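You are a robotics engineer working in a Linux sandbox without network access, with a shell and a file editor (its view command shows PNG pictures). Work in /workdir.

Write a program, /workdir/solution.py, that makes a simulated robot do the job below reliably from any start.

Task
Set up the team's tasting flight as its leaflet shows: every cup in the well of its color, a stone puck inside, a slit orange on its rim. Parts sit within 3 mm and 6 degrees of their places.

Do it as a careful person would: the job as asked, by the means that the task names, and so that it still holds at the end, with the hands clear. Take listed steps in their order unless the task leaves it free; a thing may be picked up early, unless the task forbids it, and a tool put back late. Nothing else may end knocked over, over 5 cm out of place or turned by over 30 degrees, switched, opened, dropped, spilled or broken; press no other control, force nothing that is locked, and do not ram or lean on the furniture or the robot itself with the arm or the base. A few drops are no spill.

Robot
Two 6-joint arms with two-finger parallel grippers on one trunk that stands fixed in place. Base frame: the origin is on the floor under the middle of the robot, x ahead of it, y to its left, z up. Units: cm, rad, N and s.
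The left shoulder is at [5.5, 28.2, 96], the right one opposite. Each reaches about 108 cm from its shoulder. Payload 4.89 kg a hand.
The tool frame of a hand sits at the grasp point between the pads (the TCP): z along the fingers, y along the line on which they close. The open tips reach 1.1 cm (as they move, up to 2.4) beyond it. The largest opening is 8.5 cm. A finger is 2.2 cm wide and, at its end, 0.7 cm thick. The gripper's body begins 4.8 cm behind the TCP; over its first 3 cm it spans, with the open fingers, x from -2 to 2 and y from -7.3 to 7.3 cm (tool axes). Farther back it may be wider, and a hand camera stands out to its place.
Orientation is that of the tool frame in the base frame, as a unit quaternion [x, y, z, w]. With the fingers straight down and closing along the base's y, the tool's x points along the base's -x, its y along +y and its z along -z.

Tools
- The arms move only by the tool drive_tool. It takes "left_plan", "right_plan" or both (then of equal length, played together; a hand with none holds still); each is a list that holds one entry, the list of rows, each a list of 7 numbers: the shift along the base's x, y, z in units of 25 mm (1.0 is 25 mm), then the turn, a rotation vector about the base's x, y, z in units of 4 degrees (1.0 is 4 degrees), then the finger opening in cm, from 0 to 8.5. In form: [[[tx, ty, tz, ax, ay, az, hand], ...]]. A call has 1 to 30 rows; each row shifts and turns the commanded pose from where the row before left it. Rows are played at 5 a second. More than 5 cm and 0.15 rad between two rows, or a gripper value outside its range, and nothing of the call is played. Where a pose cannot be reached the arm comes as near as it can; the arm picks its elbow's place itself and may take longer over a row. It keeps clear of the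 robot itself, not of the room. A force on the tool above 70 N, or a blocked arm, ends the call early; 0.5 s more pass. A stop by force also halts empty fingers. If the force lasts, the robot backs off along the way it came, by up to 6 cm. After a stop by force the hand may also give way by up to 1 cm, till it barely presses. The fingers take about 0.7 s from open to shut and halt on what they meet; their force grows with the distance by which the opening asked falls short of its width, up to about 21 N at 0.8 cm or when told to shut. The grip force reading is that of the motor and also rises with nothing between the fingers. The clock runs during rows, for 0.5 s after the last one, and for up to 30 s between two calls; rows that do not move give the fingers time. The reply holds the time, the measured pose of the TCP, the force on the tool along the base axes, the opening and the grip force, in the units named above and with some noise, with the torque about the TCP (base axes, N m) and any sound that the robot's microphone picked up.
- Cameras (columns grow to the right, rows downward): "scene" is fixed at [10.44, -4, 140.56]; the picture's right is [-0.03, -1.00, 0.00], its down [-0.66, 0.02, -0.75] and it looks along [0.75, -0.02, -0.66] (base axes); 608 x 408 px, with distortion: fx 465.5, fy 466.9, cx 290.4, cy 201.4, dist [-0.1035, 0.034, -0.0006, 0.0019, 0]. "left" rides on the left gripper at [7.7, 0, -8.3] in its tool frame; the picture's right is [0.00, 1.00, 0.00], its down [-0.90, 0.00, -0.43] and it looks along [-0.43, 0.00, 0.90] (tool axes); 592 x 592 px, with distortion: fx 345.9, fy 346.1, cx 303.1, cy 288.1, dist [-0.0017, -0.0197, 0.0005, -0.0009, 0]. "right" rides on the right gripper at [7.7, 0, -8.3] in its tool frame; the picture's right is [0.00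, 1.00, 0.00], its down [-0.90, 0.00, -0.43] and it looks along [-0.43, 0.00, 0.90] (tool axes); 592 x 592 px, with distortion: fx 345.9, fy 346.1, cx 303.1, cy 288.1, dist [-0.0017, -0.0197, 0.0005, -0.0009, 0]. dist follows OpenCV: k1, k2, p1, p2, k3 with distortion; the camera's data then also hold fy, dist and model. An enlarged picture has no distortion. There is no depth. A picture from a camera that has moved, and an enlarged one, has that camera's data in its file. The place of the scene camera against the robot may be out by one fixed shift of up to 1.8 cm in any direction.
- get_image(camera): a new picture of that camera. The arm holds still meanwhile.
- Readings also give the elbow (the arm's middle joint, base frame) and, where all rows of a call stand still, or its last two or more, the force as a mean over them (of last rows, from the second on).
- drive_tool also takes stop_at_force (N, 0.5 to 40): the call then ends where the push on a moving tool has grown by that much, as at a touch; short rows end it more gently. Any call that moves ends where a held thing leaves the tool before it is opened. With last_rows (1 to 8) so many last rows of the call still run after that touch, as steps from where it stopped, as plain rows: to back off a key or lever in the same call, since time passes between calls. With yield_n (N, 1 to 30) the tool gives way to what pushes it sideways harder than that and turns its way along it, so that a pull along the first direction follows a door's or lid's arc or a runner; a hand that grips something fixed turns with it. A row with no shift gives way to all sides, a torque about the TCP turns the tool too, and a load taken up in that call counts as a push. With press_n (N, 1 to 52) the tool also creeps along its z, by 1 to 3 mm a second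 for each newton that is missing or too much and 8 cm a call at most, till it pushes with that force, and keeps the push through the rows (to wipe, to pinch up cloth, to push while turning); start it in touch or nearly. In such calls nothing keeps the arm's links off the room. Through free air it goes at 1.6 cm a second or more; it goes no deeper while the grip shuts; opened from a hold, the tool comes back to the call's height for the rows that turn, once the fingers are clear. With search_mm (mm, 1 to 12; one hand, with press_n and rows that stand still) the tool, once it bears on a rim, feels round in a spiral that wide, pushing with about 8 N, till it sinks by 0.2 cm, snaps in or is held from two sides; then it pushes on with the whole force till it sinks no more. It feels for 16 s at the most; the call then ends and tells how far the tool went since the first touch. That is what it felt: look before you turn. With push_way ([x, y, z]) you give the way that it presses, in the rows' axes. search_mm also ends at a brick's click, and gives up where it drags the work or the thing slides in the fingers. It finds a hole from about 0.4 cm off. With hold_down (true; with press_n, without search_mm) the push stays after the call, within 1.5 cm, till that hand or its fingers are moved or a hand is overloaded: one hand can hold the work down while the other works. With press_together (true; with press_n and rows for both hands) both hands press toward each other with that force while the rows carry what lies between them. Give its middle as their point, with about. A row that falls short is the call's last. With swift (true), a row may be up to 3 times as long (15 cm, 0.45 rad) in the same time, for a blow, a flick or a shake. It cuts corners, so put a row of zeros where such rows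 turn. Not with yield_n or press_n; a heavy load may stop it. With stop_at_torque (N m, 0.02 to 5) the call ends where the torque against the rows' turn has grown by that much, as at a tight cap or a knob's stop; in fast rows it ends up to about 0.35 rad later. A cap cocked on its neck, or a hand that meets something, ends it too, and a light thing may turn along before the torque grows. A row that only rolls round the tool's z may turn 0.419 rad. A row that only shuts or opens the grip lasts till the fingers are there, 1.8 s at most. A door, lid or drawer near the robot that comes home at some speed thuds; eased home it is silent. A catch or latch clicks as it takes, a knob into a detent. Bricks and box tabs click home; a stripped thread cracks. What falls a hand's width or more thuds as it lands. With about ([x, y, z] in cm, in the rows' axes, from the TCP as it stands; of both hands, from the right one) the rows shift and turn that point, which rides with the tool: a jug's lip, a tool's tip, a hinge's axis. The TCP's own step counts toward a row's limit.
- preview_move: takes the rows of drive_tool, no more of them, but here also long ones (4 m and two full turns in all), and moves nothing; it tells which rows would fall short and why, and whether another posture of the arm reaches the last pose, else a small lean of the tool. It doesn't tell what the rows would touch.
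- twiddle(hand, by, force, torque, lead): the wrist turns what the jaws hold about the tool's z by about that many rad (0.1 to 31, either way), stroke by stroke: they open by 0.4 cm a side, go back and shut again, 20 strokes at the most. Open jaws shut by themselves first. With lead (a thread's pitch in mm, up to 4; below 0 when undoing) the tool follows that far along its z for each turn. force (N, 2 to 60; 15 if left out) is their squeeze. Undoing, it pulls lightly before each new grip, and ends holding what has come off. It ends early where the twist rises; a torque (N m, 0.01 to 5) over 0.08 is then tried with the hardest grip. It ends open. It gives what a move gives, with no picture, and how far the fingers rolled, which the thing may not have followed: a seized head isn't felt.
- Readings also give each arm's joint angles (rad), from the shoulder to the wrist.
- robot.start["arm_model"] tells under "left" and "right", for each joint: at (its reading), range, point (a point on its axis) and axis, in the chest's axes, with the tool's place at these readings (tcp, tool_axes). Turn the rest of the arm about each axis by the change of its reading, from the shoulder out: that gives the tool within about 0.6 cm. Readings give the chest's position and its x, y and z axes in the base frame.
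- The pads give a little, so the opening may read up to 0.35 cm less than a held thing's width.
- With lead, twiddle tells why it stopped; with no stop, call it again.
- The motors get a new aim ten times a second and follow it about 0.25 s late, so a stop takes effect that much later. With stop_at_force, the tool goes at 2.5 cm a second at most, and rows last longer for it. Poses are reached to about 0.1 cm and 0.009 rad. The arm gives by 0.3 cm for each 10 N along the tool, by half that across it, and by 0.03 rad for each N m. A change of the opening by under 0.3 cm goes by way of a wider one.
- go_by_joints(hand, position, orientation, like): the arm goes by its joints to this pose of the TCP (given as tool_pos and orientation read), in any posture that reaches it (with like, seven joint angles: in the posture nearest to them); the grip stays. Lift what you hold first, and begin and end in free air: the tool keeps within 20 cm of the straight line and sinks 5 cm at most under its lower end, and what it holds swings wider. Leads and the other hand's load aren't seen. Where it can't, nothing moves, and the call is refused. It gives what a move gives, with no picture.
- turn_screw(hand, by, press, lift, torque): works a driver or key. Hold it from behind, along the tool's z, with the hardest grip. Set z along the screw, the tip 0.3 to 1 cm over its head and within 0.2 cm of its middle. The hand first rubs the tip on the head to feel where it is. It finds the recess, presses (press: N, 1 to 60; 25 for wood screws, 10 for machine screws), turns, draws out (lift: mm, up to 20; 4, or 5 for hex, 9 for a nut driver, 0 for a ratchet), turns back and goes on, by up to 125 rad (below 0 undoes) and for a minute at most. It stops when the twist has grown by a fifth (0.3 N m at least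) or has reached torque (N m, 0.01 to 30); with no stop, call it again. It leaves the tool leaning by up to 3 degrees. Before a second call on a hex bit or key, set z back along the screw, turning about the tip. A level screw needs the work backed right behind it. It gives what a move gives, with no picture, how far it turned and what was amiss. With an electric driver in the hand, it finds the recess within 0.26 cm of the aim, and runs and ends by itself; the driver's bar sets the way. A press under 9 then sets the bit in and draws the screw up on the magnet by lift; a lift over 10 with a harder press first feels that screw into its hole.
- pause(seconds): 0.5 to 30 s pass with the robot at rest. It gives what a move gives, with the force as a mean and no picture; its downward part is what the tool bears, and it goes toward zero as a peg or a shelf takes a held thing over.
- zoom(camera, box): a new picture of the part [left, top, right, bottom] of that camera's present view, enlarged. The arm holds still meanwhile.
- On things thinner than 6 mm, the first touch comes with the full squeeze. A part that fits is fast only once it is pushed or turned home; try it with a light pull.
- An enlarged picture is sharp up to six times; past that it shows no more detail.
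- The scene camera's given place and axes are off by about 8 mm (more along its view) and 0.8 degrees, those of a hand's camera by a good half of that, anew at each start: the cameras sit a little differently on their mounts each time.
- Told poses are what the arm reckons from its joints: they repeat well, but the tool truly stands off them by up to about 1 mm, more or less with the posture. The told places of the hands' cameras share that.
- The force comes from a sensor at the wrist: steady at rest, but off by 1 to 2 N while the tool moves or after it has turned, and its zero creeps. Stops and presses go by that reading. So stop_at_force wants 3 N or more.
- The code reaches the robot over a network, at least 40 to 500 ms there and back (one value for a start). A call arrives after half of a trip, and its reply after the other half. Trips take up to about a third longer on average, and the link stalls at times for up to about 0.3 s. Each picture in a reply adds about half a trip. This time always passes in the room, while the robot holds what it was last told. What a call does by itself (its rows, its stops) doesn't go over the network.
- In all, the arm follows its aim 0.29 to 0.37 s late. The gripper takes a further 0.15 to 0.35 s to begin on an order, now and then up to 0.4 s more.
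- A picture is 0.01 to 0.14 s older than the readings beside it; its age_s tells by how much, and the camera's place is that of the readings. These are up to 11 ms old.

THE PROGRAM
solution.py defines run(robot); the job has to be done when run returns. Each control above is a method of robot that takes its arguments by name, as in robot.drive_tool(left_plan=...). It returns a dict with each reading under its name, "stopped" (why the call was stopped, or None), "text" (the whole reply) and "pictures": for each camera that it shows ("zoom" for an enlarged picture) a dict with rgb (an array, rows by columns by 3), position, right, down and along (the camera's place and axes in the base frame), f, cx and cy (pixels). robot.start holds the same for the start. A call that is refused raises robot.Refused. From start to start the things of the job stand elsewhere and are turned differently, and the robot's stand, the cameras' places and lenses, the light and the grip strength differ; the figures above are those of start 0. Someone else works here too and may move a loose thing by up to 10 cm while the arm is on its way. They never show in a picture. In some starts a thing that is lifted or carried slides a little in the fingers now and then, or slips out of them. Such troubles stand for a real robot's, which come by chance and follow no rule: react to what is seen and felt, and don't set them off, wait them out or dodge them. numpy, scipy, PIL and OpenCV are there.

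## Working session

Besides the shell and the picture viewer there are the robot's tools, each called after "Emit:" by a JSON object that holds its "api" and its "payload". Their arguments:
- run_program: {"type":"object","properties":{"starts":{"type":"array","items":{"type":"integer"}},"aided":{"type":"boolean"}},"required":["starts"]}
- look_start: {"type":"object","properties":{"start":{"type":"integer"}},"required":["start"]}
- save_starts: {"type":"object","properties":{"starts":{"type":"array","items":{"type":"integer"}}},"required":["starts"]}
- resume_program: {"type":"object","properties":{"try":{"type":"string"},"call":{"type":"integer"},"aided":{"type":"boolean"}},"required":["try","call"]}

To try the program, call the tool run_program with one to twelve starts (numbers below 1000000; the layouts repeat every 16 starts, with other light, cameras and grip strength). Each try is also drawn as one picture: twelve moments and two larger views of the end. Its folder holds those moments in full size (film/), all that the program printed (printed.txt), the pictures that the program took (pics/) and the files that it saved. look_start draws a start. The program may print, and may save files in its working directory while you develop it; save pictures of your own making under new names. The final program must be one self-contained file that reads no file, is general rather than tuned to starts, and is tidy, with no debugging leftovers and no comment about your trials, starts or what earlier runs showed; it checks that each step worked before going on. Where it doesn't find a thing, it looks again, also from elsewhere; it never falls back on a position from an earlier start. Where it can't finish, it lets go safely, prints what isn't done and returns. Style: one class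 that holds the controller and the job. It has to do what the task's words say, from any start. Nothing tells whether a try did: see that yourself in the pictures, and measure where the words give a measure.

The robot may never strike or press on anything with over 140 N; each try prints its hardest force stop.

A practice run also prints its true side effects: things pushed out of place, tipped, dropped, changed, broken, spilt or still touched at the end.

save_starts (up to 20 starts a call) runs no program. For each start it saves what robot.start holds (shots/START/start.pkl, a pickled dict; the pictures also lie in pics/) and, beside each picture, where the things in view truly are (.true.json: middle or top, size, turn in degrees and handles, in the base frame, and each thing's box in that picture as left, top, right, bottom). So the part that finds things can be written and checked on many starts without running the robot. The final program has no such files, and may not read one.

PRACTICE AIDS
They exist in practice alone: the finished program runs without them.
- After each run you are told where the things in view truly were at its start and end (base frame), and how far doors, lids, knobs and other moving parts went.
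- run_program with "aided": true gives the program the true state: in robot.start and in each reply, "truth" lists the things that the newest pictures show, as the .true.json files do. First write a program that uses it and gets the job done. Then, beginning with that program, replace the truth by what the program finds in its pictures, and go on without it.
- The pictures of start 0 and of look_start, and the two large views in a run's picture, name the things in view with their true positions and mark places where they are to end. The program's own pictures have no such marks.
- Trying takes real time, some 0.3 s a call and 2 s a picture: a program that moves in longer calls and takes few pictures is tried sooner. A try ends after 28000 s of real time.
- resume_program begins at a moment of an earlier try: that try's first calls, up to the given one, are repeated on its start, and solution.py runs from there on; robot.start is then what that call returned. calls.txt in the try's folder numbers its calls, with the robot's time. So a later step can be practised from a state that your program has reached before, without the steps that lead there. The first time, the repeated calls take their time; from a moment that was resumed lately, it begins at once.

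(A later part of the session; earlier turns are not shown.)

```bash
cd /workdir/dev && wc -l p0_head.py p1_ctrl.py p2_see.py p3_job.py x_dev.py && cat p0_head.py
```

```text
  392 p0_head.py
  334 p1_ctrl.py
  182 p2_see.py
  493 p3_job.py
  100 x_dev.py
 1501 total
"""Set up the tasting flight as its leaflet shows: cups, then pucks, then oranges.

Lengths are in cm and angles in degrees. A pose of a hand is [x, y, z, yaw, lean]:
the tool points down, is leant about its closing axis (above zero: away from its
camera's side) and is then turned about the vertical. The board's frame has its
origin in the middle well and its x toward the blade.
"""
import itertools
from types import SimpleNamespace

import cv2
import numpy as np
from scipy.optimize import least_squares, linear_sum_assignment
from scipy.spatial.transform import Rotation

HANDS = ("left", "right")
OPEN = 8.5
STRAIGHT = 2.4  # so far above a part's place the hand moves only up and down
CAMERA = np.array([7.7, 0.0, -8.3])
CAMERA_AXIS = np.array([-0.43, 0.0, 0.903])

# The kit. HUES gives each color's hue and spread, in the order of the wells.
HUES = {"red": (4, 11), "yellow": (49, 11), "green": (118, 40), "pink": (326, 20), "blue": (218, 22)}
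TABLE = 74.0
BOARD_TOP, WELL_FLOOR, WELL_PITCH = 1.8, 0.9, 8.4
CUP_RADIUS, CUP_HEIGHT, CUP_FLOOR, RIM_MIDDLE = 2.6, 5.6, 1.4, 2.475
PUCK_RADIUS, PUCK_HEIGHT = 1.5, 1.6
ORANGE_RADIUS, ORANGE_THICK, SLIT_DEPTH = 2.7, 0.7, 1.5
RACK_TOP, RACK_FLOOR, RACK_PITCH = 1.2, 0.5, 4.4
ORANGE_BEARING = 55.0
LEAFLET_LEAN = 25.0

# A map of the table in the board's frame.
MAP_CELL = 0.4
MAP_X, MAP_Y = np.arange(-52, 52, MAP_CELL), np.arange(-24, 42, MAP_CELL)


def turn(axis, degrees):
    """Rotation matrices about the axis 0, 1 or 2."""
    angle = np.radians(np.asarray(degrees, float))
    i, j = (axis + 1) % 3, (axis + 2) % 3
    matrix = np.zeros(angle.shape + (3, 3))
    matrix[..., axis, axis] = 1
    matrix[..., i, i] = matrix[..., j, j] = np.cos(angle)
    matrix[..., j, i], matrix[..., i, j] = np.sin(angle), -np.sin(angle)
    return matrix


def upright(pose):
    """Axes of a thing with this pose that stands upright at zero lean."""
    return turn(2, pose[..., 3]) @ turn(1, -pose[..., 4])


def tool_axes(pose):
    return upright(pose) * [-1, 1, -1]


def wrap(degrees, period=360):
    return (degrees + period / 2) % period - period / 2


def bearing(vector):
    return np.degrees(np.arctan2(vector[..., 1], vector[..., 0]))


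def tip_reach(opening):
    """How far the finger tips stand beyond the TCP."""
    return np.sqrt(5.7 ** 2 - (opening / 2 - 0.6) ** 2) - 3.28


def hand_balls(opening):
    """Balls (x, y, z, radius) in the tool frame that cover fingers, gripper and camera."""
    tip, half = tip_reach(opening), opening / 2
    balls = [(7.7, 0, -9.5, 2.8), (4.5, 0, -11, 2.5), (-5.5, 0, -13, 3.2), (0, 0, -7.2, 2.4)]
    balls += [(0, 0, z, 4.4) for z in (-10.5, -14, -18, -22, -26)]
    for side in (-1, 1):
        balls += [(x, side * (half + 0.35), tip - z, 0.4) for x in (-0.75, 0, 0.75) for z in (0.4, 1.4)]
        balls += [(x, side * (half + 0.6), tip - 2.7, 0.7) for x in (-0.5, 0.5)]
        balls += [(0, side * (half + 1.0), tip - 4.6, 1.5), (0, side * (half / 2 + 3.2), -6.8, 2.1),
                  (0, side * 3.0, -6.8, 2.1)]
    return np.array(balls)


def prism(middle, half, yaw=0.0, rounding=0.0, axes=None):
    """An obstacle: a box whose outline in its own xy plane is widened by the rounding."""
    return np.asarray(middle, float), turn(2, yaw) if axes is None else axes, np.asarray(half, float), rounding


def prism_distance(shape, points):
    middle, axes, half, rounding = shape
    beyond = np.abs((points - middle) @ axes) - half
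    across = np.hypot(np.maximum(beyond[..., 0], 0), np.maximum(beyond[..., 1], 0)) - rounding
    across += np.minimum(np.maximum(beyond[..., 0], beyond[..., 1]), 0)
    above = beyond[..., 2]
    return np.hypot(np.maximum(across, 0), np.maximum(above, 0)) + np.minimum(np.maximum(across, above), 0)


def board_shapes(place, yaw):
    """The board's tray, handle and blade, given a function that places board coordinates."""
    return [prism(place(1.5, -0.4), [23.5, 4.1, BOARD_TOP], yaw), prism(place(-27, -0.4), [6, 1.6, BOARD_TOP], yaw),
            prism(place(29, 3.5), [7.5, 3.8, BOARD_TOP + 0.1], yaw + 42)]


ON_BOARD = np.min([prism_distance(shape, np.stack(np.broadcast_arrays(MAP_X, MAP_Y[:, None], 0), -1))
                   for shape in board_shapes(lambda x, y: [x, y, 0], 0)], axis=0) < 0.3


def project(view, points):
    """Pixels of points in the base frame; NaN for those far out of the view."""
    local = (points - view.position) @ view.axes
    depth = np.where(local[..., 2] > 1, local[..., 2], np.nan)
    x, y = local[..., 0] / depth, local[..., 1] / depth
    k1, k2, p1, p2, k3 = view.dist
    r2 = x * x + y * y
    r2 = np.where(r2 < 1.8, r2, np.nan)
    gain = 1 + r2 * (k1 + r2 * (k2 + r2 * k3))
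    return view.centre + view.focal * np.stack([x * gain + 2 * p1 * x * y + p2 * (r2 + 2 * x * x),
                                                y * gain + 2 * p2 * x * y + p1 * (r2 + 2 * y * y)], -1)


def sample(image, pixels):
    """The image's values at a 2-D array of pixels; zero outside of it."""
    return cv2.remap(image, np.nan_to_num(pixels, nan=-9).astype(np.float32), None, cv2.INTER_LINEAR)


def ring_mean(image, inner, outer, cell):
    size = int(outer / cell)
    radius = np.hypot(*np.mgrid[-size:size + 1, -size:size + 1]) * cell
    kernel = ((radius >= inner) & (radius <= outer)).astype(np.float32)
    return cv2.filter2D(image, -1, kernel / kernel.sum())


def peaks(image, count, apart):
    """The (row, column, value) of the highest spots, at least `apart` cells from each other."""
    image, found = image.copy(), []
    for _ in range(count):
        row, column = np.unravel_index(image.argmax(), image.shape)
        found.append((row, column, image[row, column]))
        cv2.circle(image, (int(column), int(row)), int(apart), -9, -1)
    return found


def best_stamps(image, stamp, size, cell, angles, count):
    """Where the turned weights stamp(x, y) answer best to the image: a list of (answer, row, column, angle)."""
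    ys, xs = np.mgrid[-size:size + cell / 2:cell, -size:size + cell / 2:cell]
    answers = []
    for angle in angles:
        c, s = turn(2, angle)[:2, 0]
        kernel = stamp(c * xs + s * ys, c * ys - s * xs).astype(np.float32)
        answers.append(cv2.filter2D(image.astype(np.float32), -1, kernel / kernel[kernel > 0].sum(),
                                    borderType=cv2.BORDER_CONSTANT))
    answers = np.array(answers)
    return [(value, row, column, angles[answers[:, row, column].argmax()])
            for row, column, value in peaks(answers.max(0), count, 3 / cell)]


def hsv(view):
    return cv2.split(cv2.cvtColor(cv2.GaussianBlur(view.rgb, (0, 0), 0.8).astype(np.float32) / 255,
                                  cv2.COLOR_RGB2HSV))


def tints(view):
    """For each color of the kit, a picture of how well each pixel shows it."""
    if "tints" not in view.fields:
        hue, saturation, value = hsv(view)
        strength = np.clip(saturation * value / (value + 0.05) / 0.3, 0, 1)
        view.fields["tints"] = {color: strength * np.exp(-(wrap(hue - middle) / spread) ** 2)
                                for color, (middle, spread) in HUES.items()}
    return view.fields["tints"]


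def edge_field(view, blur):
    """The color gradient's outer product (xx, xy, yy) at each pixel; zero where the hand hides the view."""
    if blur not in view.fields:
        lab = cv2.cvtColor(view.rgb.astype(np.float32) / 255, cv2.COLOR_RGB2Lab) * np.float32([0.8, 1, 1])
        lab = cv2.GaussianBlur(lab, (0, 0), blur)
        gx, gy = (cv2.Scharr(lab, -1, k, 1 - k, scale=blur / 32) for k in (1, 0))
        view.fields[blur] = np.dstack([(gx * gx).sum(2), (gx * gy).sum(2), (gy * gy).sum(2), view.clear])
    return view.fields[blur]


def circle(radius, z, count=48, eye=None, facing=0):
    """Points and tangents of a level circle; with facing, of its half toward (+1) or away from (-1) the eye."""
    angle = np.linspace(0, 2 * np.pi, count, endpoint=False)
    out = np.column_stack([np.cos(angle), np.sin(angle), np.zeros(count)])
    lines = np.hstack([out * radius + [0, 0, z], np.cross([0, 0, 1], out)])
    return lines[facing * (out @ eye - radius) > 0] if facing else lines


def segment(start, end, count):
    start, end = np.array(start, float), np.array(end, float)
    points = start + (np.arange(count)[:, None] + 0.5) / count * (end - start)
    return np.hstack([points, np.tile((end - start) / np.linalg.norm(end - start), (count, 1))])


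def through(lines, eye, radius, z):
    """Which of the points are seen through a level round opening."""
    points = lines[:, :3]
    crossing = points + (eye - points) * ((z - points[:, 2:]) / (eye[2] - points[:, 2:]))
    return np.hypot(crossing[:, 0], crossing[:, 1]) < radius


def well_outline(eye):
    floor = circle(2.49, WELL_FLOOR, 96)
    return np.vstack([floor[through(floor, eye, 2.6, 1.6)], circle(2.64, 1.6, 64), circle(2.83, BOARD_TOP, 48)])


def puck_outline(eye):
    return np.vstack([circle(1.48, PUCK_HEIGHT - 0.05, 64, eye, -1), circle(1.42, PUCK_HEIGHT, 48, eye, 1),
                      circle(1.48, 0.05, 48, eye, 1)])


def rim_outline(eye):
    return np.vstack([circle(2.57, CUP_HEIGHT - 0.02, 80), circle(2.31, CUP_HEIGHT - 0.02, 80),
                      circle(2.61, CUP_HEIGHT - 0.25, 48, eye, 1), circle(2.33, CUP_HEIGHT - 0.25, 32, eye, -1)])


def cup_outline(eye):
    floor = circle(2.3, CUP_FLOOR, 64)
    return np.vstack([rim_outline(eye), floor[through(floor, eye, 2.3, CUP_HEIGHT)], circle(2.61, CUP_FLOOR, 64),
                      circle(2.56, 0.05, 48, eye, 1)])


def wheel_outline(eye, radius, thickness, low):
    """The two edges of a wheel on the y axis above the angle `low`, and its ends as seen from the eye."""
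    toward = np.pi / 2 - np.arctan2(eye[0], eye[2])
    spread = np.arccos(min(radius / np.hypot(eye[0], eye[2]), 1))
    first, last = max(low, toward - spread), min(np.pi - low, toward + spread)
    lines = []
    for y in (-thickness / 2, thickness / 2):
        angle = np.linspace(*((low, np.pi - low) if eye[1] / y > 1 else (first, last)), 40)
        out = np.column_stack([np.cos(angle), np.zeros(40), np.sin(angle)])
        lines.append(np.hstack([out * radius + [0, y, 0], np.cross([0, 1, 0], out)]))
    for angle in (first, last):
        x, z = radius * np.cos(angle), radius * np.sin(angle)
        lines.append(segment([x, -0.43 * thickness, z], [x, 0.43 * thickness, z], 16))
    return np.vstack(lines)


def edgewise_outline(eye):
    """A puck that stands on its edge."""
    lift = np.array([0, 0, PUCK_RADIUS, 0, 0, 0])
    return wheel_outline(eye - lift[:3], PUCK_RADIUS - 0.02, PUCK_HEIGHT - 0.03, -np.pi / 2) + lift


def orange_outline(eye):
    return wheel_outline(eye, ORANGE_RADIUS, ORANGE_THICK, 0.0)


def racked_outline(eye):
    return wheel_outline(eye, ORANGE_RADIUS, ORANGE_THICK, np.arcsin((RACK_TOP - RACK_FLOOR) / ORANGE_RADIUS))


def rack_outline(eye):
    """The rack's top, with its x along the slots, and the ends of the slots."""
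    corners = [(x, y, RACK_TOP) for x, y in ((-3.5, -11.5), (3.5, -11.5), (3.5, 11.5), (-3.5, 11.5))]
    lines = [segment(corners[k - 1], corners[k], 30 if k % 2 else 60) for k in range(4)]
    for y in (np.arange(5) - 2) * RACK_PITCH:
        side = y + np.sign(eye[1] - y) * 0.4
        lines.append(segment([-2.6, side, RACK_TOP], [2.6, side, RACK_TOP], 10))
    return np.vstack(lines)


def edge_response(view, lines, poses, blur):
    """Edge strength across and along the lines for each pose, and whether each point is in view."""
    axes = upright(poses).transpose(0, 2, 1)
    pixels = project(view, poses[:, None, :3] + lines[:, :3] @ axes)
    middle = len(poses) // 2
    along = project(view, poses[middle, :3] + (lines[:, :3] + 0.05 * lines[:, 3:]) @ axes[middle]) - pixels[middle]
    tx, ty = np.nan_to_num(along / np.linalg.norm(along, axis=1, keepdims=True)).T
    xx, xy, yy, seen = np.moveaxis(sample(edge_field(view, blur), pixels), 2, 0)
    across = np.maximum(xx * ty * ty - 2 * xy * tx * ty + yy * tx * tx, 0)
    return across, np.maximum(xx + yy - across, 0), seen > 0.99


def fit_outline(views, outline, pose, spans):
    """The pose within the spans (along its own yaw's axes) at which the outline lies best on the pictures' edges.

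    Returns the pose, the share of its visible points that lie on an edge, and the share that is visible.
    """
    pose, spans = np.array(pose, float), np.array(spans, float)
    scale = max(view.focal[0] / np.linalg.norm(view.position - pose[:3]) for view in views)
    free = np.count_nonzero(spans)
    fine = 1.5 / scale * np.array([1, 1, 1, 15, 15])
    counts = np.minimum(np.ceil(spans / fine), (0, 60, 22, 8, 4, 3)[free]).astype(int)
    steps = spans / np.maximum(counts, 1)
    while True:
        blur = float(np.clip(np.round((steps / fine).max()), 1, 6))
        offsets = np.stack(np.meshgrid(*[np.arange(-n, n + 1) for n in counts], indexing="ij"), -1).reshape(-1, 5)
        poses = offsets * steps
        poses[:, :3] = poses[:, :3] @ turn(2, pose[3]).T
        poses += pose
        total, responses = 0, []
        for view in views:
            lines = outline((view.position - pose[:3]) @ upright(pose))
            across, along, seen = edge_response(view, lines, poses, blur)
            strength = across ** 0.25 - 0.5 * along ** 0.25
            total = total + np.where(seen, strength, np.mean(strength[seen]) if seen.any() else 0).sum(1)
            responses.append(((across > 6 * along + 0.5) & seen, seen))
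        best = np.argmax(total - 1e-6 * np.abs(offsets).sum(1))
        pose = poses[best]
        if (steps / fine).max() < 0.08:
            hits, seen = (np.concatenate([response[k][best] for response in responses]) for k in (0, 1))
            return pose, hits.sum() / max(seen.sum(), 1), seen.mean()
        counts, steps = np.minimum(counts, 3 if free < 4 else 2), steps / 2


def warmth(view):
    """How much redder than blue each pixel is: high on wood, highest on oranges, near zero on stone and paper."""
    red, green, blue = cv2.split(cv2.GaussianBlur(view.rgb, (0, 0), 0.8).astype(np.float32))
    return (red - blue) / (red + blue + 12)


def stoniness(view):
    """One where a pixel is grey and not bright."""
    _, saturation, value = hsv(view)
    return np.float32((saturation * value / (value + 0.05) < 0.25) & (value < 0.8))


# For each kind of part: its outline, its shape (half length, half thickness, rounding, height), the opening
# that goes round it and the one that lets it go, the leans of the hand that suit it, the angle from the
# tool's z at which the camera is to see it and its place, and how far it can slide down the pads.
KINDS = {
    "cup": SimpleNamespace(outline=cup_outline, shape=(0, 0, CUP_RADIUS, CUP_HEIGHT), wide=8.5, loose=6.9,
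                           leans=(0, 10, -10, 20, -20, -30, -38, -45, -52), sight=12, slide=2.3),
    "puck": SimpleNamespace(outline=puck_outline, shape=(0, 0, PUCK_RADIUS, PUCK_HEIGHT), wide=5.4, loose=4.2,
                            leans=(0, 8, -8, 16, -16, 24, -24, -32), sight=12, slide=1.1),
    "orange": SimpleNamespace(outline=orange_outline, shape=(ORANGE_RADIUS, ORANGE_THICK / 2, 0, ORANGE_RADIUS),
                              wide=2.8, loose=2.4, leans=(0, 6, -6, 12, -12, 18, -18, 24, -24), sight=4, slide=1.1)}
STEPS = ("cup", "puck", "orange")
TIP_HEIGHT = 0.45
UP = np.array([0, 0, 1.0, 0, 0])


def new_part(kind, pose, well=None, color=None):
    """A part of the kit; one that is in its place has the number of its well."""
    return SimpleNamespace(kind=kind, pose=np.array(pose, float), well=well, color=color, centred=False)


def width_of(kind):
    return 2 * sum(KINDS[kind].shape[1:3])


def planned_grip(kind, lean):
    """The pose of a part in the frame of the leaning hand that holds it upright."""
    corner = 1.1 * abs(np.sin(np.radians(lean)))
    height, bite = {"cup": (4.3, 2.06), "puck": (TIP_HEIGHT + 0.55 + corner, 0.55),
                    "orange": (SLIT_DEPTH + 0.75, 0.5)}[kind]
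    return np.array([*([0, 0, bite - tip_reach(width_of(kind))] - height * turn(1, lean)[:, 2]), 0, -lean])


def touch_grip(lean):
    """The pose, in the frame of the leaning hand, of the spot on a puck that its shut fingers press."""
    angle = np.radians(lean)
    tips = np.array([1.3 * np.tan(angle), 0, 1.1 * abs(np.sin(angle))])
    return np.array([*([0, 0, -tip_reach(0)] - turn(1, lean) @ tips), 0, -lean])


def grip_of(hand_pose, pose):
    return np.concatenate([(pose[:3] - hand_pose[:3]) @ upright(hand_pose), pose[3:] - hand_pose[3:]])


def carried(hand_pose, grip):
    """The pose of the part in a hand with this pose."""
    return np.concatenate([hand_pose[:3] + upright(hand_pose) @ grip[:3], hand_pose[3:] + grip[3:]])


def holding(poses, grip):
    """The poses of the hand that give the part these poses."""
    poses = np.array(poses, float)
    poses[..., 3:] -= grip[3:]
    poses[..., :3] -= upright(poses) @ grip[:3]
    return poses


def held_balls(kind, grip):
    """Balls in the tool frame that outline a held part."""
    length, thickness, rounding, height = KINDS[kind].shape
    ring = circle(1, 0, 8)[:, :3] * [length + rounding - 0.3, thickness + rounding - 0.3, 0]
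    points = grip[:3] + np.vstack([ring + [0, 0, 0.3], ring + [0, 0, height - 0.3]]) @ upright(grip).T
    return np.column_stack([points * [-1, 1, -1], np.full(len(points), 0.3)])


def shape_of(part):
    length, thickness, rounding, height = KINDS[part.kind].shape
    axes = upright(part.pose)
    return prism(part.pose[:3] + axes[:, 2] * height / 2, [length, thickness, height / 2], rounding=rounding, axes=axes)


class Trouble(Exception):
    """A step did not work out."""
```

```bash
cd /workdir/dev && cat p1_ctrl.py
```

```text
class TastingFlight:
    """The controller of the two arms and the job."""

    def __init__(self, robot):
        self.robot = robot
        self.state = dict(robot.start)
        self.opening = {hand: OPEN for hand in HANDS}
        self.aim = {hand: self.reading(hand) for hand in HANDS}
        self.mount = {}
        self.table = TABLE
        self.board = self.rack = self.leaflet = None
        self.parts = []
        self.load = {hand: None for hand in HANDS}
        self.misses = dict.fromkeys(STEPS, 0)
        self.links = {}
        for hand in HANDS:
            model = robot.start["arm_model"][hand]
            point, axis = np.array(model["point"]), np.array(model["axis"])
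            across, camera = axis[1], robot.start["pictures"][hand]
            lengths = [np.linalg.norm(np.cross(point[k + 1] - point[k], across)) for k in (2, 3)]
            self.links[hand] = SimpleNamespace(
                base=point[0] + robot.start["chest position"], spin=np.sign(axis[0][2]),
                shoulder=(point[1] - point[0]) @ across, offset=(point[5] - point[0]) @ across,
                upper=lengths[0], fore=lengths[1], wrist=abs((point[6] - point[5]) @ axis[5]),
                tool=abs((model["tcp"] - point[5]) @ axis[6]),
                lever=np.array([camera[key] for key in ("right", "down", "along")])
                @ (camera["position"] - np.array(robot.start[hand + "_tool_pos"])))

    # ------------------------------------------------------------------ arm model

    def pose(self, hand):
        axes = Rotation.from_quat(self.state[hand + "_orientation"]).as_matrix()
        heading = np.degrees(self.state[hand + "_joint angles"][0]) * self.links[hand].spin
        yaw = heading + wrap(bearing(axes[:, 1]) - 90 - heading)
        lean = np.degrees(np.arctan2(axes[:, 2] @ turn(2, yaw)[:, 0], -axes[2, 2]))
        return np.array([*self.state[hand + "_tool_pos"], yaw, lean])

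    def posture(self, hand, poses):
        """Heading, elbow bend, wrist roll and a cover of balls for the arm at each pose."""
        link, axes = self.links[hand], tool_axes(poses)
        wrist = poses[:, :3] - link.tool * axes[:, :, 2] - link.base
        radius = np.maximum(np.hypot(wrist[:, 0], wrist[:, 1]), abs(link.offset) + 0.01)
        heading = bearing(wrist) - np.degrees(np.arcsin(link.offset / radius))
        ahead, across = turn(2, heading)[:, :, 0], turn(2, heading)[:, :, 1]
        forward = np.cross(axes[:, :, 2], across)
        square = np.linalg.norm(forward, axis=1)
        forward /= np.maximum(square, 1e-6)[:, None]
        knuckle = wrist - link.wrist * forward - link.offset * across
        out, span = (knuckle * ahead).sum(1), np.linalg.norm(knuckle, axis=1)
        bend = np.degrees(np.arccos(np.clip(
            (span ** 2 - link.upper ** 2 - link.fore ** 2) / (2 * link.upper * link.fore), -1, 1)))
        rise = np.arctan2(knuckle[:, 2], out) + np.arccos(np.clip(
            (span ** 2 + link.upper ** 2 - link.fore ** 2) / (2 * link.upper * span), -1, 1))
        elbow = link.upper * (np.cos(rise)[:, None] * ahead + np.sin(rise)[:, None] * [0, 0, 1])
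        roll = np.degrees(np.arctan2((np.cross(forward, axes[:, :, 0]) * axes[:, :, 2]).sum(1),
                                     -(forward * axes[:, :, 0]).sum(1)))
        balls = [(elbow * t + link.shoulder * across, 6.5) for t in np.linspace(0, 1, 5)]
        balls += [(elbow + (knuckle - elbow) * t, 5.2) for t in np.linspace(0, 1, 7)]
        balls += [(knuckle + link.offset * across * t, 5.2) for t in (-0.2, 0.5, 1.0)]
        balls += [(wrist - link.wrist * forward * t, 4.8) for t in (0.5, 1.3)]
        return SimpleNamespace(
            heading=heading, bend=bend, roll=roll, ahead=ahead, span=span,
            reached=(bend > 7) & (bend < 155) & (np.abs(roll) < 168) & (out > 8) & (square > 0.45),
            centres=np.stack([centre for centre, _ in balls], 1) + link.base,
            radii=np.array([size for _, size in balls]))

    def unwound(self, hand, poses):
        """The same poses, with the yaw that the wrist can take without passing its stop."""
        poses = np.array(poses, float, ndmin=2)
        heading = self.posture(hand, poses).heading
        poses[:, 3] = heading + wrap(poses[:, 3] - heading)
        return poses

    def within_reach(self, hand, poses):
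        """The same poses, drawn toward the arm's base where the elbow would be stretched."""
        link, flat = self.links[hand], np.array(poses, float, ndmin=2)
        arm = self.posture(hand, flat)
        flat[:, :3] -= arm.ahead * np.clip(arm.span - (link.upper + link.fore) * np.cos(np.radians(8)), 0, 4)[:, None]
        return flat.reshape(np.shape(poses))

    def cover(self, hand, poses, tool_balls):
        arm = self.posture(hand, poses)
        centres = poses[:, None, :3] + tool_balls[:, :3] @ tool_axes(poses).transpose(0, 2, 1)
        return arm, np.concatenate([centres, arm.centres], 1), np.concatenate([tool_balls[:, 3], arm.radii])

    def clearance(self, hand, poses, tool_balls, obstacles, with_other=True):
        """The least room at each pose; -inf where the arm does not reach it."""
        arm, centres, radii = self.cover(hand, poses, tool_balls)
        room = np.full(len(poses), -np.inf)
        centres = centres[arm.reached]
        margin = radii + np.where(radii > 2, 0.8, 0)
        least = np.full(len(centres), np.inf)
        for shape in obstacles:
            least = np.minimum(least, (prism_distance(shape, centres) - margin).min(1, initial=np.inf))
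        other = self.other(hand)
        _, others, sizes = self.cover(other, self.pose(other)[None], hand_balls(OPEN))
        large = radii > 1
        for centre, size in zip(others[0][sizes > 1], sizes[sizes > 1]) if with_other else ():
            gap = np.linalg.norm(centres[:, large] - centre, axis=2) - radii[large] - size - 3
            least = np.minimum(least, gap.min(1, initial=np.inf))
        room[arm.reached] = least
        return room

    @staticmethod
    def other(hand):
        return HANDS[1 - HANDS.index(hand)]

    # ------------------------------------------------------------------ controller

    def call(self, control, **arguments):
        reply = getattr(self.robot, control)(**arguments)
        self.state.update(reply)
        return reply

    def reading(self, hand):
        return np.array(self.state[hand + "_tool_pos"]), Rotation.from_quat(self.state[hand + "_orientation"])

    def play(self, hand, poses, rest=0, **options):
        """Drive through the poses, one row each. Returns why it stopped early, or None.

        Rows count from the commanded pose, which the arm meets only to within a millimeter, so that pose is tracked.
        """
        poses = np.vstack([poses, np.tile(poses[-1], (rest, 1))])
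        for first in range(0, len(poses), 30):
            place, axes = self.aim[hand]
            places = np.vstack([place, poses[first:first + 30, :3]])
            axes = Rotation.concatenate([axes, Rotation.from_matrix(tool_axes(poses[first:first + 30]))])
            turns = (axes[1:] * axes[:-1].inv()).as_rotvec(degrees=True)
            rows = np.column_stack([np.diff(places, axis=0) / 2.5, turns / 4, np.full(len(turns), self.opening[hand])])
            stopped = self.call("drive_tool", **{hand + "_plan": [rows.round(6).tolist()]}, **options)["stopped"]
            place, measured = self.reading(hand)
            off, askew = place - places[-1], (measured * axes[-1].inv()).as_rotvec(degrees=True)
            self.aim[hand] = (places[-1] + off * np.where(np.abs(off) > 0.16, 1, 0.2),
                              Rotation.from_rotvec(askew * np.where(np.abs(askew) > 0.7, 1, 0.2), degrees=True) * axes[-1])
            if stopped:
                return stopped
        return None

    def stand(self, hand, rows, **options):
        return self.call("drive_tool", **{hand + "_plan": [[[0.0] * 6 + [float(self.opening[hand])]] * rows]}, **options)

    def set_fingers(self, hand, opening):
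        self.opening[hand] = opening
        self.stand(hand, 3)

    def leg(self, hand, start, goal, step, swing=False):
        """Poses from start to goal: on a straight line, or in a swing about the arm's base."""
        count = int(np.ceil(max(np.linalg.norm(goal[:3] - start[:3]) * (1.3 if swing else 1) / step,
                                np.linalg.norm(goal[3:] - start[3:]) / min(7.5, 2.4 * step), 1)))
        share = np.linspace(0, 1, count + 1)[1:, None]
        poses = start + share * (goal - start)
        if swing:
            base = self.links[hand].base[:2]
            ends = [complex(*(pose[:2] - base)) for pose in (start, goal)]
            flat = (abs(ends[0]) + share * (abs(ends[1]) - abs(ends[0]))) * np.exp(
                1j * (np.angle(ends[0]) + share * np.angle(ends[1] / ends[0])))
            poses[:, :2] = base + np.hstack([flat.real, flat.imag])
        return poses

    def route(self, hand, goal, tool_balls, obstacles, step):
        """The lowest clear way to the goal, or None."""
        start, goal = self.pose(hand), self.unwound(hand, goal)[0]
        wanted = min(1.2, self.clearance(hand, np.array([start, goal]), tool_balls, obstacles).min() - 0.1)
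        base = self.links[hand].base
        lowest = min(start[2], goal[2])
        for height, inward, swing in itertools.chain(
                itertools.product(lowest + np.array([0, 2, 4, 6, 9, 13, 18]), [0], (False, True)),
                itertools.product(lowest + np.array([4, 9, 18, 28]), (6, 15, 30), (False, True))):
            corners = [start]
            for end in (start, goal):
                corner = end.copy()
                corner[2] = max(end[2], height)
                out = end[:2] - base[:2]
                corner[:2] -= out / np.linalg.norm(out) * np.clip(np.linalg.norm(out) - 55, 0, inward)
                corners.append(corner)
            corners.append(goal)
            legs = [(a, b, swing and k == 1) for k, (a, b) in enumerate(zip(corners, corners[1:]))
                    if k == 1 or np.abs(a - b).max() > 0.01]
            probes = np.vstack([self.leg(hand, a, b, 1.2, curved) for a, b, curved in legs])
            room = self.clearance(hand, probes, tool_balls, obstacles).min()
            if np.isfinite(room) and room >= wanted:
                return np.vstack([self.leg(hand, a, b, step, curved) for a, b, curved in legs])
        return None

    def travel(self, hand, goal):
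        load = self.load[hand]
        balls = hand_balls(width_of(load.part.kind) if load else self.opening[hand])
        if load:
            balls = np.vstack([balls, held_balls(load.part.kind, load.grip)])
        poses = self.route(hand, goal, balls, self.obstacles(), 3.5 if load else 4.5)
        if poses is None:
            raise Trouble(f"no clear way for the {hand} hand")
        stopped = self.play(hand, poses, rest=1)
        if stopped or np.linalg.norm(self.pose(hand)[:3] - poses[-1, :3]) > 1:
            raise Trouble(f"the {hand} hand did not arrive ({stopped})")

    def glide(self, hand, corners, **options):
        """Go on straight lines through corners (pose, step per row). Returns why it stopped early, or None."""
        start, legs = self.pose(hand), []
        for pose, step in corners:
            pose = self.unwound(hand, pose)[0]
            legs.append(self.leg(hand, start, pose, step))
            start = pose
        return self.play(hand, np.vstack(legs), rest=1, **options)

    def lower(self, hand, goal, slow=0.0, beyond=0.0, force=4.0):
        """Come down on the goal and up to `beyond` past it till a touch, gently from `slow` cm above it.

        Returns how far above the goal the hand ended.
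        """
        for _ in range(2):
            height = self.pose(hand)[2] - goal[2]
            stages = [(STRAIGHT, 0.5), (slow, 0.5), (-beyond, 0.1)]
            corners = [(goal + UP * level, step) for level, step in stages if level < height] or [(goal, 0.1)]
            if not self.glide(hand, corners, stop_at_force=force) or self.pose(hand)[2] - goal[2] < STRAIGHT:
                break
        return self.pose(hand)[2] - goal[2]

    def lift(self, hand, goal):
        """Go straight up, and then on to the goal."""
        start = self.pose(hand)
        corner = start + UP * np.clip(goal[2] - start[2], 0, STRAIGHT)
        return self.glide(hand, [(corner, 0.8), (goal, 1.8)])

    def park(self, hand):
        base = self.links[hand].base
        side = np.sign(base[1])
        goal = np.array([base[0] + 40, base[1] + 6 * side, self.table + 38, 25 * side, 0])
        if np.linalg.norm(self.pose(hand)[:3] - goal[:3]) > 2:
            self.travel(hand, goal)

    # ------------------------------------------------------------------ the room

    def on_board(self, x, y=0.0, z=0.0):
        """Base-frame points from coordinates in the board's frame, z above the table."""
        local = np.stack(np.broadcast_arrays(x, y, z), -1)
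        return local @ turn(2, self.board[2]).T + [self.board[0], self.board[1], self.table]

    def fixtures(self):
        """The obstacles that are no work: table, robot's stand and leaflet."""
        shapes = [prism([0, 0, self.table - 50], [500, 500, 50]), prism([6, 0, 75], [14, 60, 5]),
                  prism([0, 0, 110], [0, 0, 50], rounding=5)]
        if self.board is None:
            return shapes + [prism([100, 0, self.table], [80, 200, 22])]
        x, y, skew, half = (0, 19, 0, 32) if self.leaflet is None else (*self.leaflet, 21.5)
        axes = turn(2, self.board[2] + skew) @ turn(0, -LEAFLET_LEAN)
        return shapes + [prism(self.on_board(x, y) + axes @ [0, 5, 14.5], [half, 5, 15], axes=axes)]

    def ceiling(self):
        """The height over which nothing of the kit stands, wherever it is."""
        tops = [part.pose[2] + KINDS[part.kind].shape[3] for part in self.parts]
        return max([self.table + WELL_FLOOR + CUP_HEIGHT] + tops)

    def obstacles(self):
        """What a traveling hand keeps clear of."""
        return self.fixtures() + [prism([100, 0, self.ceiling() - 50], [80, 200, 50])]

    # ------------------------------------------------------------------ seeing

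    def view(self, camera, picture):
        axes = np.column_stack([picture["right"], picture["down"], picture["along"]])
        view = SimpleNamespace(
            camera=camera, rgb=np.ascontiguousarray(picture["rgb"]), fields={},
            told_position=np.array(picture["position"]), told_axes=axes,
            focal=np.array([picture["f"], picture.get("fy", picture["f"])]),
            centre=np.array([picture["cx"], picture["cy"]]), dist=picture.get("dist", np.zeros(5)),
            clear=np.ones(picture["rgb"].shape[:2], np.float32))
        if camera in HANDS:
            view.told_position = self.state[camera + "_tool_pos"] + axes @ self.links[camera].lever
        self.remount(view, self.mount.get(camera, np.zeros(6)))
        if camera in HANDS:
            self.hide_hand(view)
        return view

    def hide_hand(self, view):
        """Mark the pixels that the hand's own fingers and body cover."""
        pose, opening = self.pose(view.camera), self.state[view.camera + "_finger_gap"]
        tip, half = tip_reach(opening), opening / 2
        margin = 0.1 if view.camera in self.mount else 0.6
        parts = [((-1.1, 1.1), (half, half + 0.8), (tip - 3.8, tip)),
                 ((-0.8, 0.8), (half + 0.5, half + 1.5), (tip - 5, tip - 1.5)),
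                 ((-1.6, 1.6), (half + 0.4, half + 3.2), (-7, tip - 3.6)),
                 ((-2, 2), (0, 7.3), (-7.5, -4.8)), ((-3.2, 3.2), (0, 2.2), (-7.5, -5.4))]
        for part, side in itertools.product(parts, (-1, 1)):
            corners = np.array(list(itertools.product(*[(low - margin, high + margin) for low, high in part])))
            local = (pose[:3] + corners * [1, side, 1] @ tool_axes(pose).T - view.position) @ view.axes
            pixels = view.centre + view.focal * local[:, :2] / np.maximum(local[:, 2:], 0.5)
            cv2.fillConvexPoly(view.clear, cv2.convexHull(pixels.round().astype(np.int32)), 0)

    @staticmethod
    def remount(view, error):
        """Correct the view's place and axes by the camera's mounting error (shift, turn)."""
        view.position = view.told_position + view.told_axes @ error[:3]
        view.axes = view.told_axes @ Rotation.from_rotvec(error[3:], degrees=True).as_matrix()
        return view

    def look(self, camera):
        return self.view(camera, self.call("get_image", camera=camera)["pictures"][camera])

    def viewpoint(self, hand, target, distance, yaw, lean):
        """A clear pose near the one asked from which the hand's camera sees the target."""
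        options = np.array(list(itertools.product(
            (0, -20, 20, -40, 40, -70, 70), (0, 10, -10, 20, 30, 45), (0, 6, 12, 20))), float)
        poses = np.zeros((len(options), 5))
        poses[:, 3:] = options[:, :2] + [yaw, lean]
        sight = turn(1, 7.0) @ CAMERA_AXIS
        offsets = CAMERA + (distance + options[:, 2:]) * sight
        poses[:, :3] = target - np.einsum("nij,nj->ni", tool_axes(poses), offsets)
        usable = self.clearance(hand, poses, hand_balls(OPEN), self.obstacles()) > 2
        usable &= self.posture(hand, poses).bend > 18
        if not usable.any():
            return None
        return poses[np.argmin(np.where(usable, np.abs(options) @ [0.4, 1, 1.5], np.inf))]

    def spot_board(self, view):
        """Find the row of five colored wells anywhere in the view: (score, [x, y, yaw])."""
        cell = 0.5
        xs, ys = np.arange(15, 125, cell), np.arange(-100, 100, cell)
        pixels = project(view, np.stack(np.broadcast_arrays(xs, ys[:, None], self.table + 1.2), -1))
        spots = []
        for tint in tints(view).values():
            flat = sample(tint, pixels)
            spots.append(np.sqrt(np.clip(ring_mean(flat, 0, 1.8, cell) - ring_mean(flat, 3.2, 4, cell), 0, 1)))
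        best = (0.0, None)
        for yaw in np.arange(-180, 180, 2.0):
            step = turn(2, yaw)[:2, 0] * WELL_PITCH / cell
            total = sum(cv2.warpAffine(spot, np.column_stack([np.eye(2), (2 - k) * step]), spot.shape[::-1])
                        for k, spot in enumerate(spots))
            row, column = np.unravel_index(total.argmax(), total.shape)
            if total[row, column] > best[0]:
                best = (total[row, column], np.array([xs[column], ys[row], yaw]))
        return best
```

```bash
cd /workdir/dev && cat p2_see.py
```

```text
    def calibrate(self, views):
        """Fit the mounting error of one camera, and the board's pose, to the wells in its views."""
        camera = views[0].camera
        steps = (np.arange(5) - 2) * WELL_PITCH
        by_hand = camera in HANDS
        score, board = max((self.spot_board(view) for view in views[:2]), key=lambda found: found[0])
        if score < 2.7:
            raise Trouble(f"the {camera} camera does not see the board")
        doubt = [0.6] * 6 + [99] * 3 if by_hand else [1.5] * 6 + [0.01] * 3
        guess = np.concatenate([np.zeros(6), board if by_hand else self.board])

        def wells(pose, z):
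            return np.array([*pose[:2], self.table + z]) + steps[:, None] * turn(2, pose[2])[:, 0]

        def misfit(x):
            places = wells(x[6:], 1.2)
            errors = [(project(self.remount(view, x[:6]), places[k]) - pixel) / view.focal[0]
                      * np.linalg.norm(view.position - places[k]) / 0.05 for view, k, pixel in sightings]
            return np.concatenate(errors + [(x - guess) / doubt])

        solution = np.concatenate([np.zeros(6), board])
        for span in (1.6, 0.4):
            sightings = []
            for view, (k, well) in itertools.product(views, enumerate(wells(solution[6:], 0))):
                pose, share, seen = fit_outline([self.remount(view, solution[:6])], well_outline,
                                                [*well, 0, 0], [span, span, 0, 0, 0])
                if seen > 0.85 and share > 0.6:
                    sightings.append((view, k, project(view, pose[:3] + [0, 0, 1.2])))
            if len(sightings) < 2 * len(views):
                raise Trouble(f"the {camera} camera sees too few wells")
            solution = least_squares(misfit, solution, loss="soft_l1", f_scale=1.5).x
        self.mount[camera], self.board = solution[:6], solution[6:]
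        for view in views:
            self.remount(view, solution[:6])

    def from_above(self, views, pictures, z):
        """The mean of one picture per view on the map of the table, and where any view saw the map."""
        points = self.on_board(MAP_X, MAP_Y[:, None], z)
        total = weight = 0
        for view, picture in zip(views, pictures):
            pixels = project(view, points)
            seen = (sample(view.clear, pixels) > 0.99) * np.float32(1 if view.camera in HANDS else 0.3)
            total, weight = total + seen * sample(picture, pixels), weight + seen
        return total / np.maximum(weight, 1e-6), weight > 0

    def map_point(self, row, column):
        return self.on_board(MAP_X[column], MAP_Y[row])

    def confirm(self, views, outline, pose, spans):
        """Fit the outline in those views that show most of it: (pose, share of it on edges)."""
        pose = np.array(pose, float)
        showing = [view for view in views if edge_response(
            view, outline((view.position - pose[:3]) @ upright(pose)), pose[None], 1.0)[2].mean() > 0.6]
        showing.sort(key=lambda view: np.linalg.norm(view.position - pose[:3]))
        showing = [view for view in showing if view.camera in HANDS][:3] or showing[:1]
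        if not showing:
            return pose, 0.0
        return fit_outline(showing, outline, pose, spans)[:2]

    def find_board(self, views):
        """Refine the board's pose on its wells and on the cups in them. Returns the wells that hold a cup."""
        places, filled, spans = {}, [], [1.6, 1.6, 0, 0, 0]
        for well in range(5):
            seat = self.place_of("cup", well)
            empty = self.confirm(views, well_outline, seat - UP * WELL_FLOOR, spans)
            cup = self.confirm(views, cup_outline, seat, spans)
            pose, share = max(empty, cup, key=lambda found: found[1])
            self.log("well", well, float(empty[1]), float(cup[1]))
            if share > 0.6:
                places[(well - 2) * WELL_PITCH] = pose[:2]
                filled += [well] * bool(cup[1] > empty[1])
        if len(places) < 3:
            raise Trouble("too few wells are seen")

        def misfit(board):
            return np.concatenate([board[:2] + x * turn(2, board[2])[:2, 0] - place for x, place in places.items()])

        self.board = least_squares(misfit, self.board, loss="soft_l1", f_scale=0.05).x
        return filled

    @staticmethod
    def find_puck_in(view, cup):
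        """How a puck is in the cup ("flat", "edgewise", "askew" or None), and its pose."""
        middle = cup.pose + UP * CUP_FLOOR
        floor = np.vstack([circle(radius, 0, 24) for radius in (0.4, 0.9, 1.4)])[:, :3]
        if sample(stoniness(view), project(view, middle[:3] + floor)[None]).mean() < 0.15:
            return None, middle
        pose, share, _ = fit_outline([view], puck_outline, middle, [0.95, 0.95, 0, 0, 0])
        if share > 0.6:
            return "flat", pose
        pose, share, _ = max((fit_outline([view], edgewise_outline, [*middle[:3], yaw, 0], [1, 1, 0, 12, 0])
                              for yaw in range(0, 180, 20)), key=lambda found: found[1])
        return ("edgewise", pose) if share > 0.65 else ("askew", middle)

    @staticmethod
    def cup_color(views, pose):
        """The color that the views show on the floor of a cup with this pose."""
        floor = np.vstack([circle(radius, CUP_FLOOR) for radius in (0.7, 1.4, 2.0)])[:, :3]
        votes = dict.fromkeys(HUES, 0.0)
        for view in views:
            pixels = project(view, pose[:3] + floor @ upright(pose).T)[None]
            for color, tint in tints(view).items():
                votes[color] += (sample(tint, pixels) * sample(view.clear, pixels)).sum()
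        return max(votes, key=votes.get)

    def find_cup(self, views, color):
        """The pose of the cup of this color where it stands on the table, or None."""
        flat, _ = self.from_above(views, [tints(view)[color] for view in views], CUP_FLOOR)
        answer = ring_mean(flat, 0, 2.4, MAP_CELL) - 0.5 * ring_mean(flat, 3.4, 4.4, MAP_CELL)
        answer[ON_BOARD] = 0
        for row, column, value in peaks(answer, 4, 4 / MAP_CELL):
            pose, share = self.confirm(views, cup_outline, [*self.map_point(row, column), 0, 0], [2, 2, 0, 0, 0])
            self.log('cup', color, round(float(value), 2), round(float(share), 2))
            if value > 0.08 and share > 0.6 and self.cup_color(views, pose) == color:
                return pose
        return None

    def find_pucks(self, views):
        """The poses of the pucks that lie on the table."""
        flat, seen = self.from_above(views, [warmth(view) for view in views], PUCK_HEIGHT)
        wood = np.median(flat[seen & ~ON_BOARD & (np.abs(MAP_Y) < 15)[:, None]])
        grey = np.clip((wood - flat) / 0.25, 0, 1) * seen
        answer = ring_mean(grey, 0, 1.3, MAP_CELL) - ring_mean(grey, 2.2, 3.0, MAP_CELL)
        answer[ON_BOARD] = 0
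        found = [(*self.confirm(views, puck_outline, [*self.map_point(row, column), 0, 0], [1, 1, 0, 0, 0]), value)
                 for row, column, value in peaks(answer, 10, 2.5 / MAP_CELL) if value > 0.3]
        found = [one for one in found if not any(
            part.kind == "cup" and np.linalg.norm(part.pose[:2] - one[0][:2]) < 3.5 for part in self.parts)]
        self.log('pucks', [(round(float(x[1]), 2), round(float(x[2]), 2)) for x in found])
        found.sort(key=lambda one: -one[1] - one[2])
        return [pose for pose, share, _ in found if share > 0.7]

    def find_rack(self, views):
        """The pose of the rack, by the oranges that stand out on its pale top, or None."""
        flat, seen = self.from_above(views, [warmth(view) for view in views], RACK_TOP + 0.5)
        free = seen & ~ON_BOARD
        contrast = np.clip(flat - np.median(flat[free & (np.abs(MAP_Y) < 15)[:, None]]), -0.2, 0.2) * free

        def stamp(x, y):
            beyond = np.maximum(np.abs(x) - 3.5, np.abs(y) - 11.5)
            from_slot = np.abs(wrap(y, RACK_PITCH))
            slots = (from_slot < 0.7) & (np.abs(x) < 2.4) & (np.abs(y) < 10)
            return 2.5 * slots - (beyond < 0) * (from_slot > 1.3) + 0.35 * (beyond > 0.4) * (beyond < 2)

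        guesses = [[*self.map_point(row, column), self.board[2] + angle, 0]
                   for _, row, column, angle in best_stamps(contrast, stamp, 15, MAP_CELL, range(0, 180, 3), 4)]
        guesses += [] if self.rack is None else [self.rack]
        pose, share = max((self.confirm(views, rack_outline, guess, [1.5, 1.5, 0, 6, 0]) for guess in guesses),
                          key=lambda found: found[1])
        self.log('rack', float(share))
        return pose if share > 0.75 else None

    def find_racked(self, views):
        """The poses of the oranges that stand in the rack."""
        def warmth_at(points):
            values = [sample(warmth(view), project(view, points)[None]) for view in views if view.camera in HANDS]
            seen = [sample(view.clear, project(view, points)[None]) > 0.99 for view in views if view.camera in HANDS]
            return np.median(np.array(values)[np.array(seen)]) if np.any(seen) else 0.0

        poses = [carried(self.rack, np.array([0, y, RACK_FLOOR, 0, 0])) for y in (np.arange(5) - 2) * RACK_PITCH]
        axes = upright(self.rack).T
        pale = warmth_at(self.rack[:3] + np.array(list(itertools.product((-3.2, 3.2), range(-10, 11), [RACK_TOP]))) @ axes)
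        flesh = np.array(list(itertools.product(np.linspace(-1.4, 1.4, 7), [0], (1.5, 2.0))))
        self.log('slots', float(pale), *[float(warmth_at(pose[:3] + flesh @ axes)) for pose in poses])
        return [pose for pose in poses if warmth_at(pose[:3] + flesh @ axes) > pale + 0.18]

    def find_leaflet(self, views):
        """The leaflet's lower edge in the board's frame as (x, y, skew), or None."""
        flat, seen = self.from_above(views, [warmth(view) for view in views], 0)
        wood = np.median(flat[seen & ~ON_BOARD & (np.abs(MAP_Y) < 15)[:, None]])
        paper = (np.clip((wood - flat) / 0.15, 0, 1) - 0.5) * seen * (MAP_Y > 8)[:, None]

        def stamp(x, y):
            return (np.abs(y) < 2) * np.where(np.abs(x) < 21, np.sign(y), -0.5 * (np.abs(x) < 25))

        value, row, column, angle = best_stamps(paper, stamp, 26, MAP_CELL, range(-30, 31, 2), 1)[0]
        self.log('leaflet', value)
        return (MAP_X[column], MAP_Y[row], angle) if value > 0.3 else None

    def log(self, *a):
        pass
```

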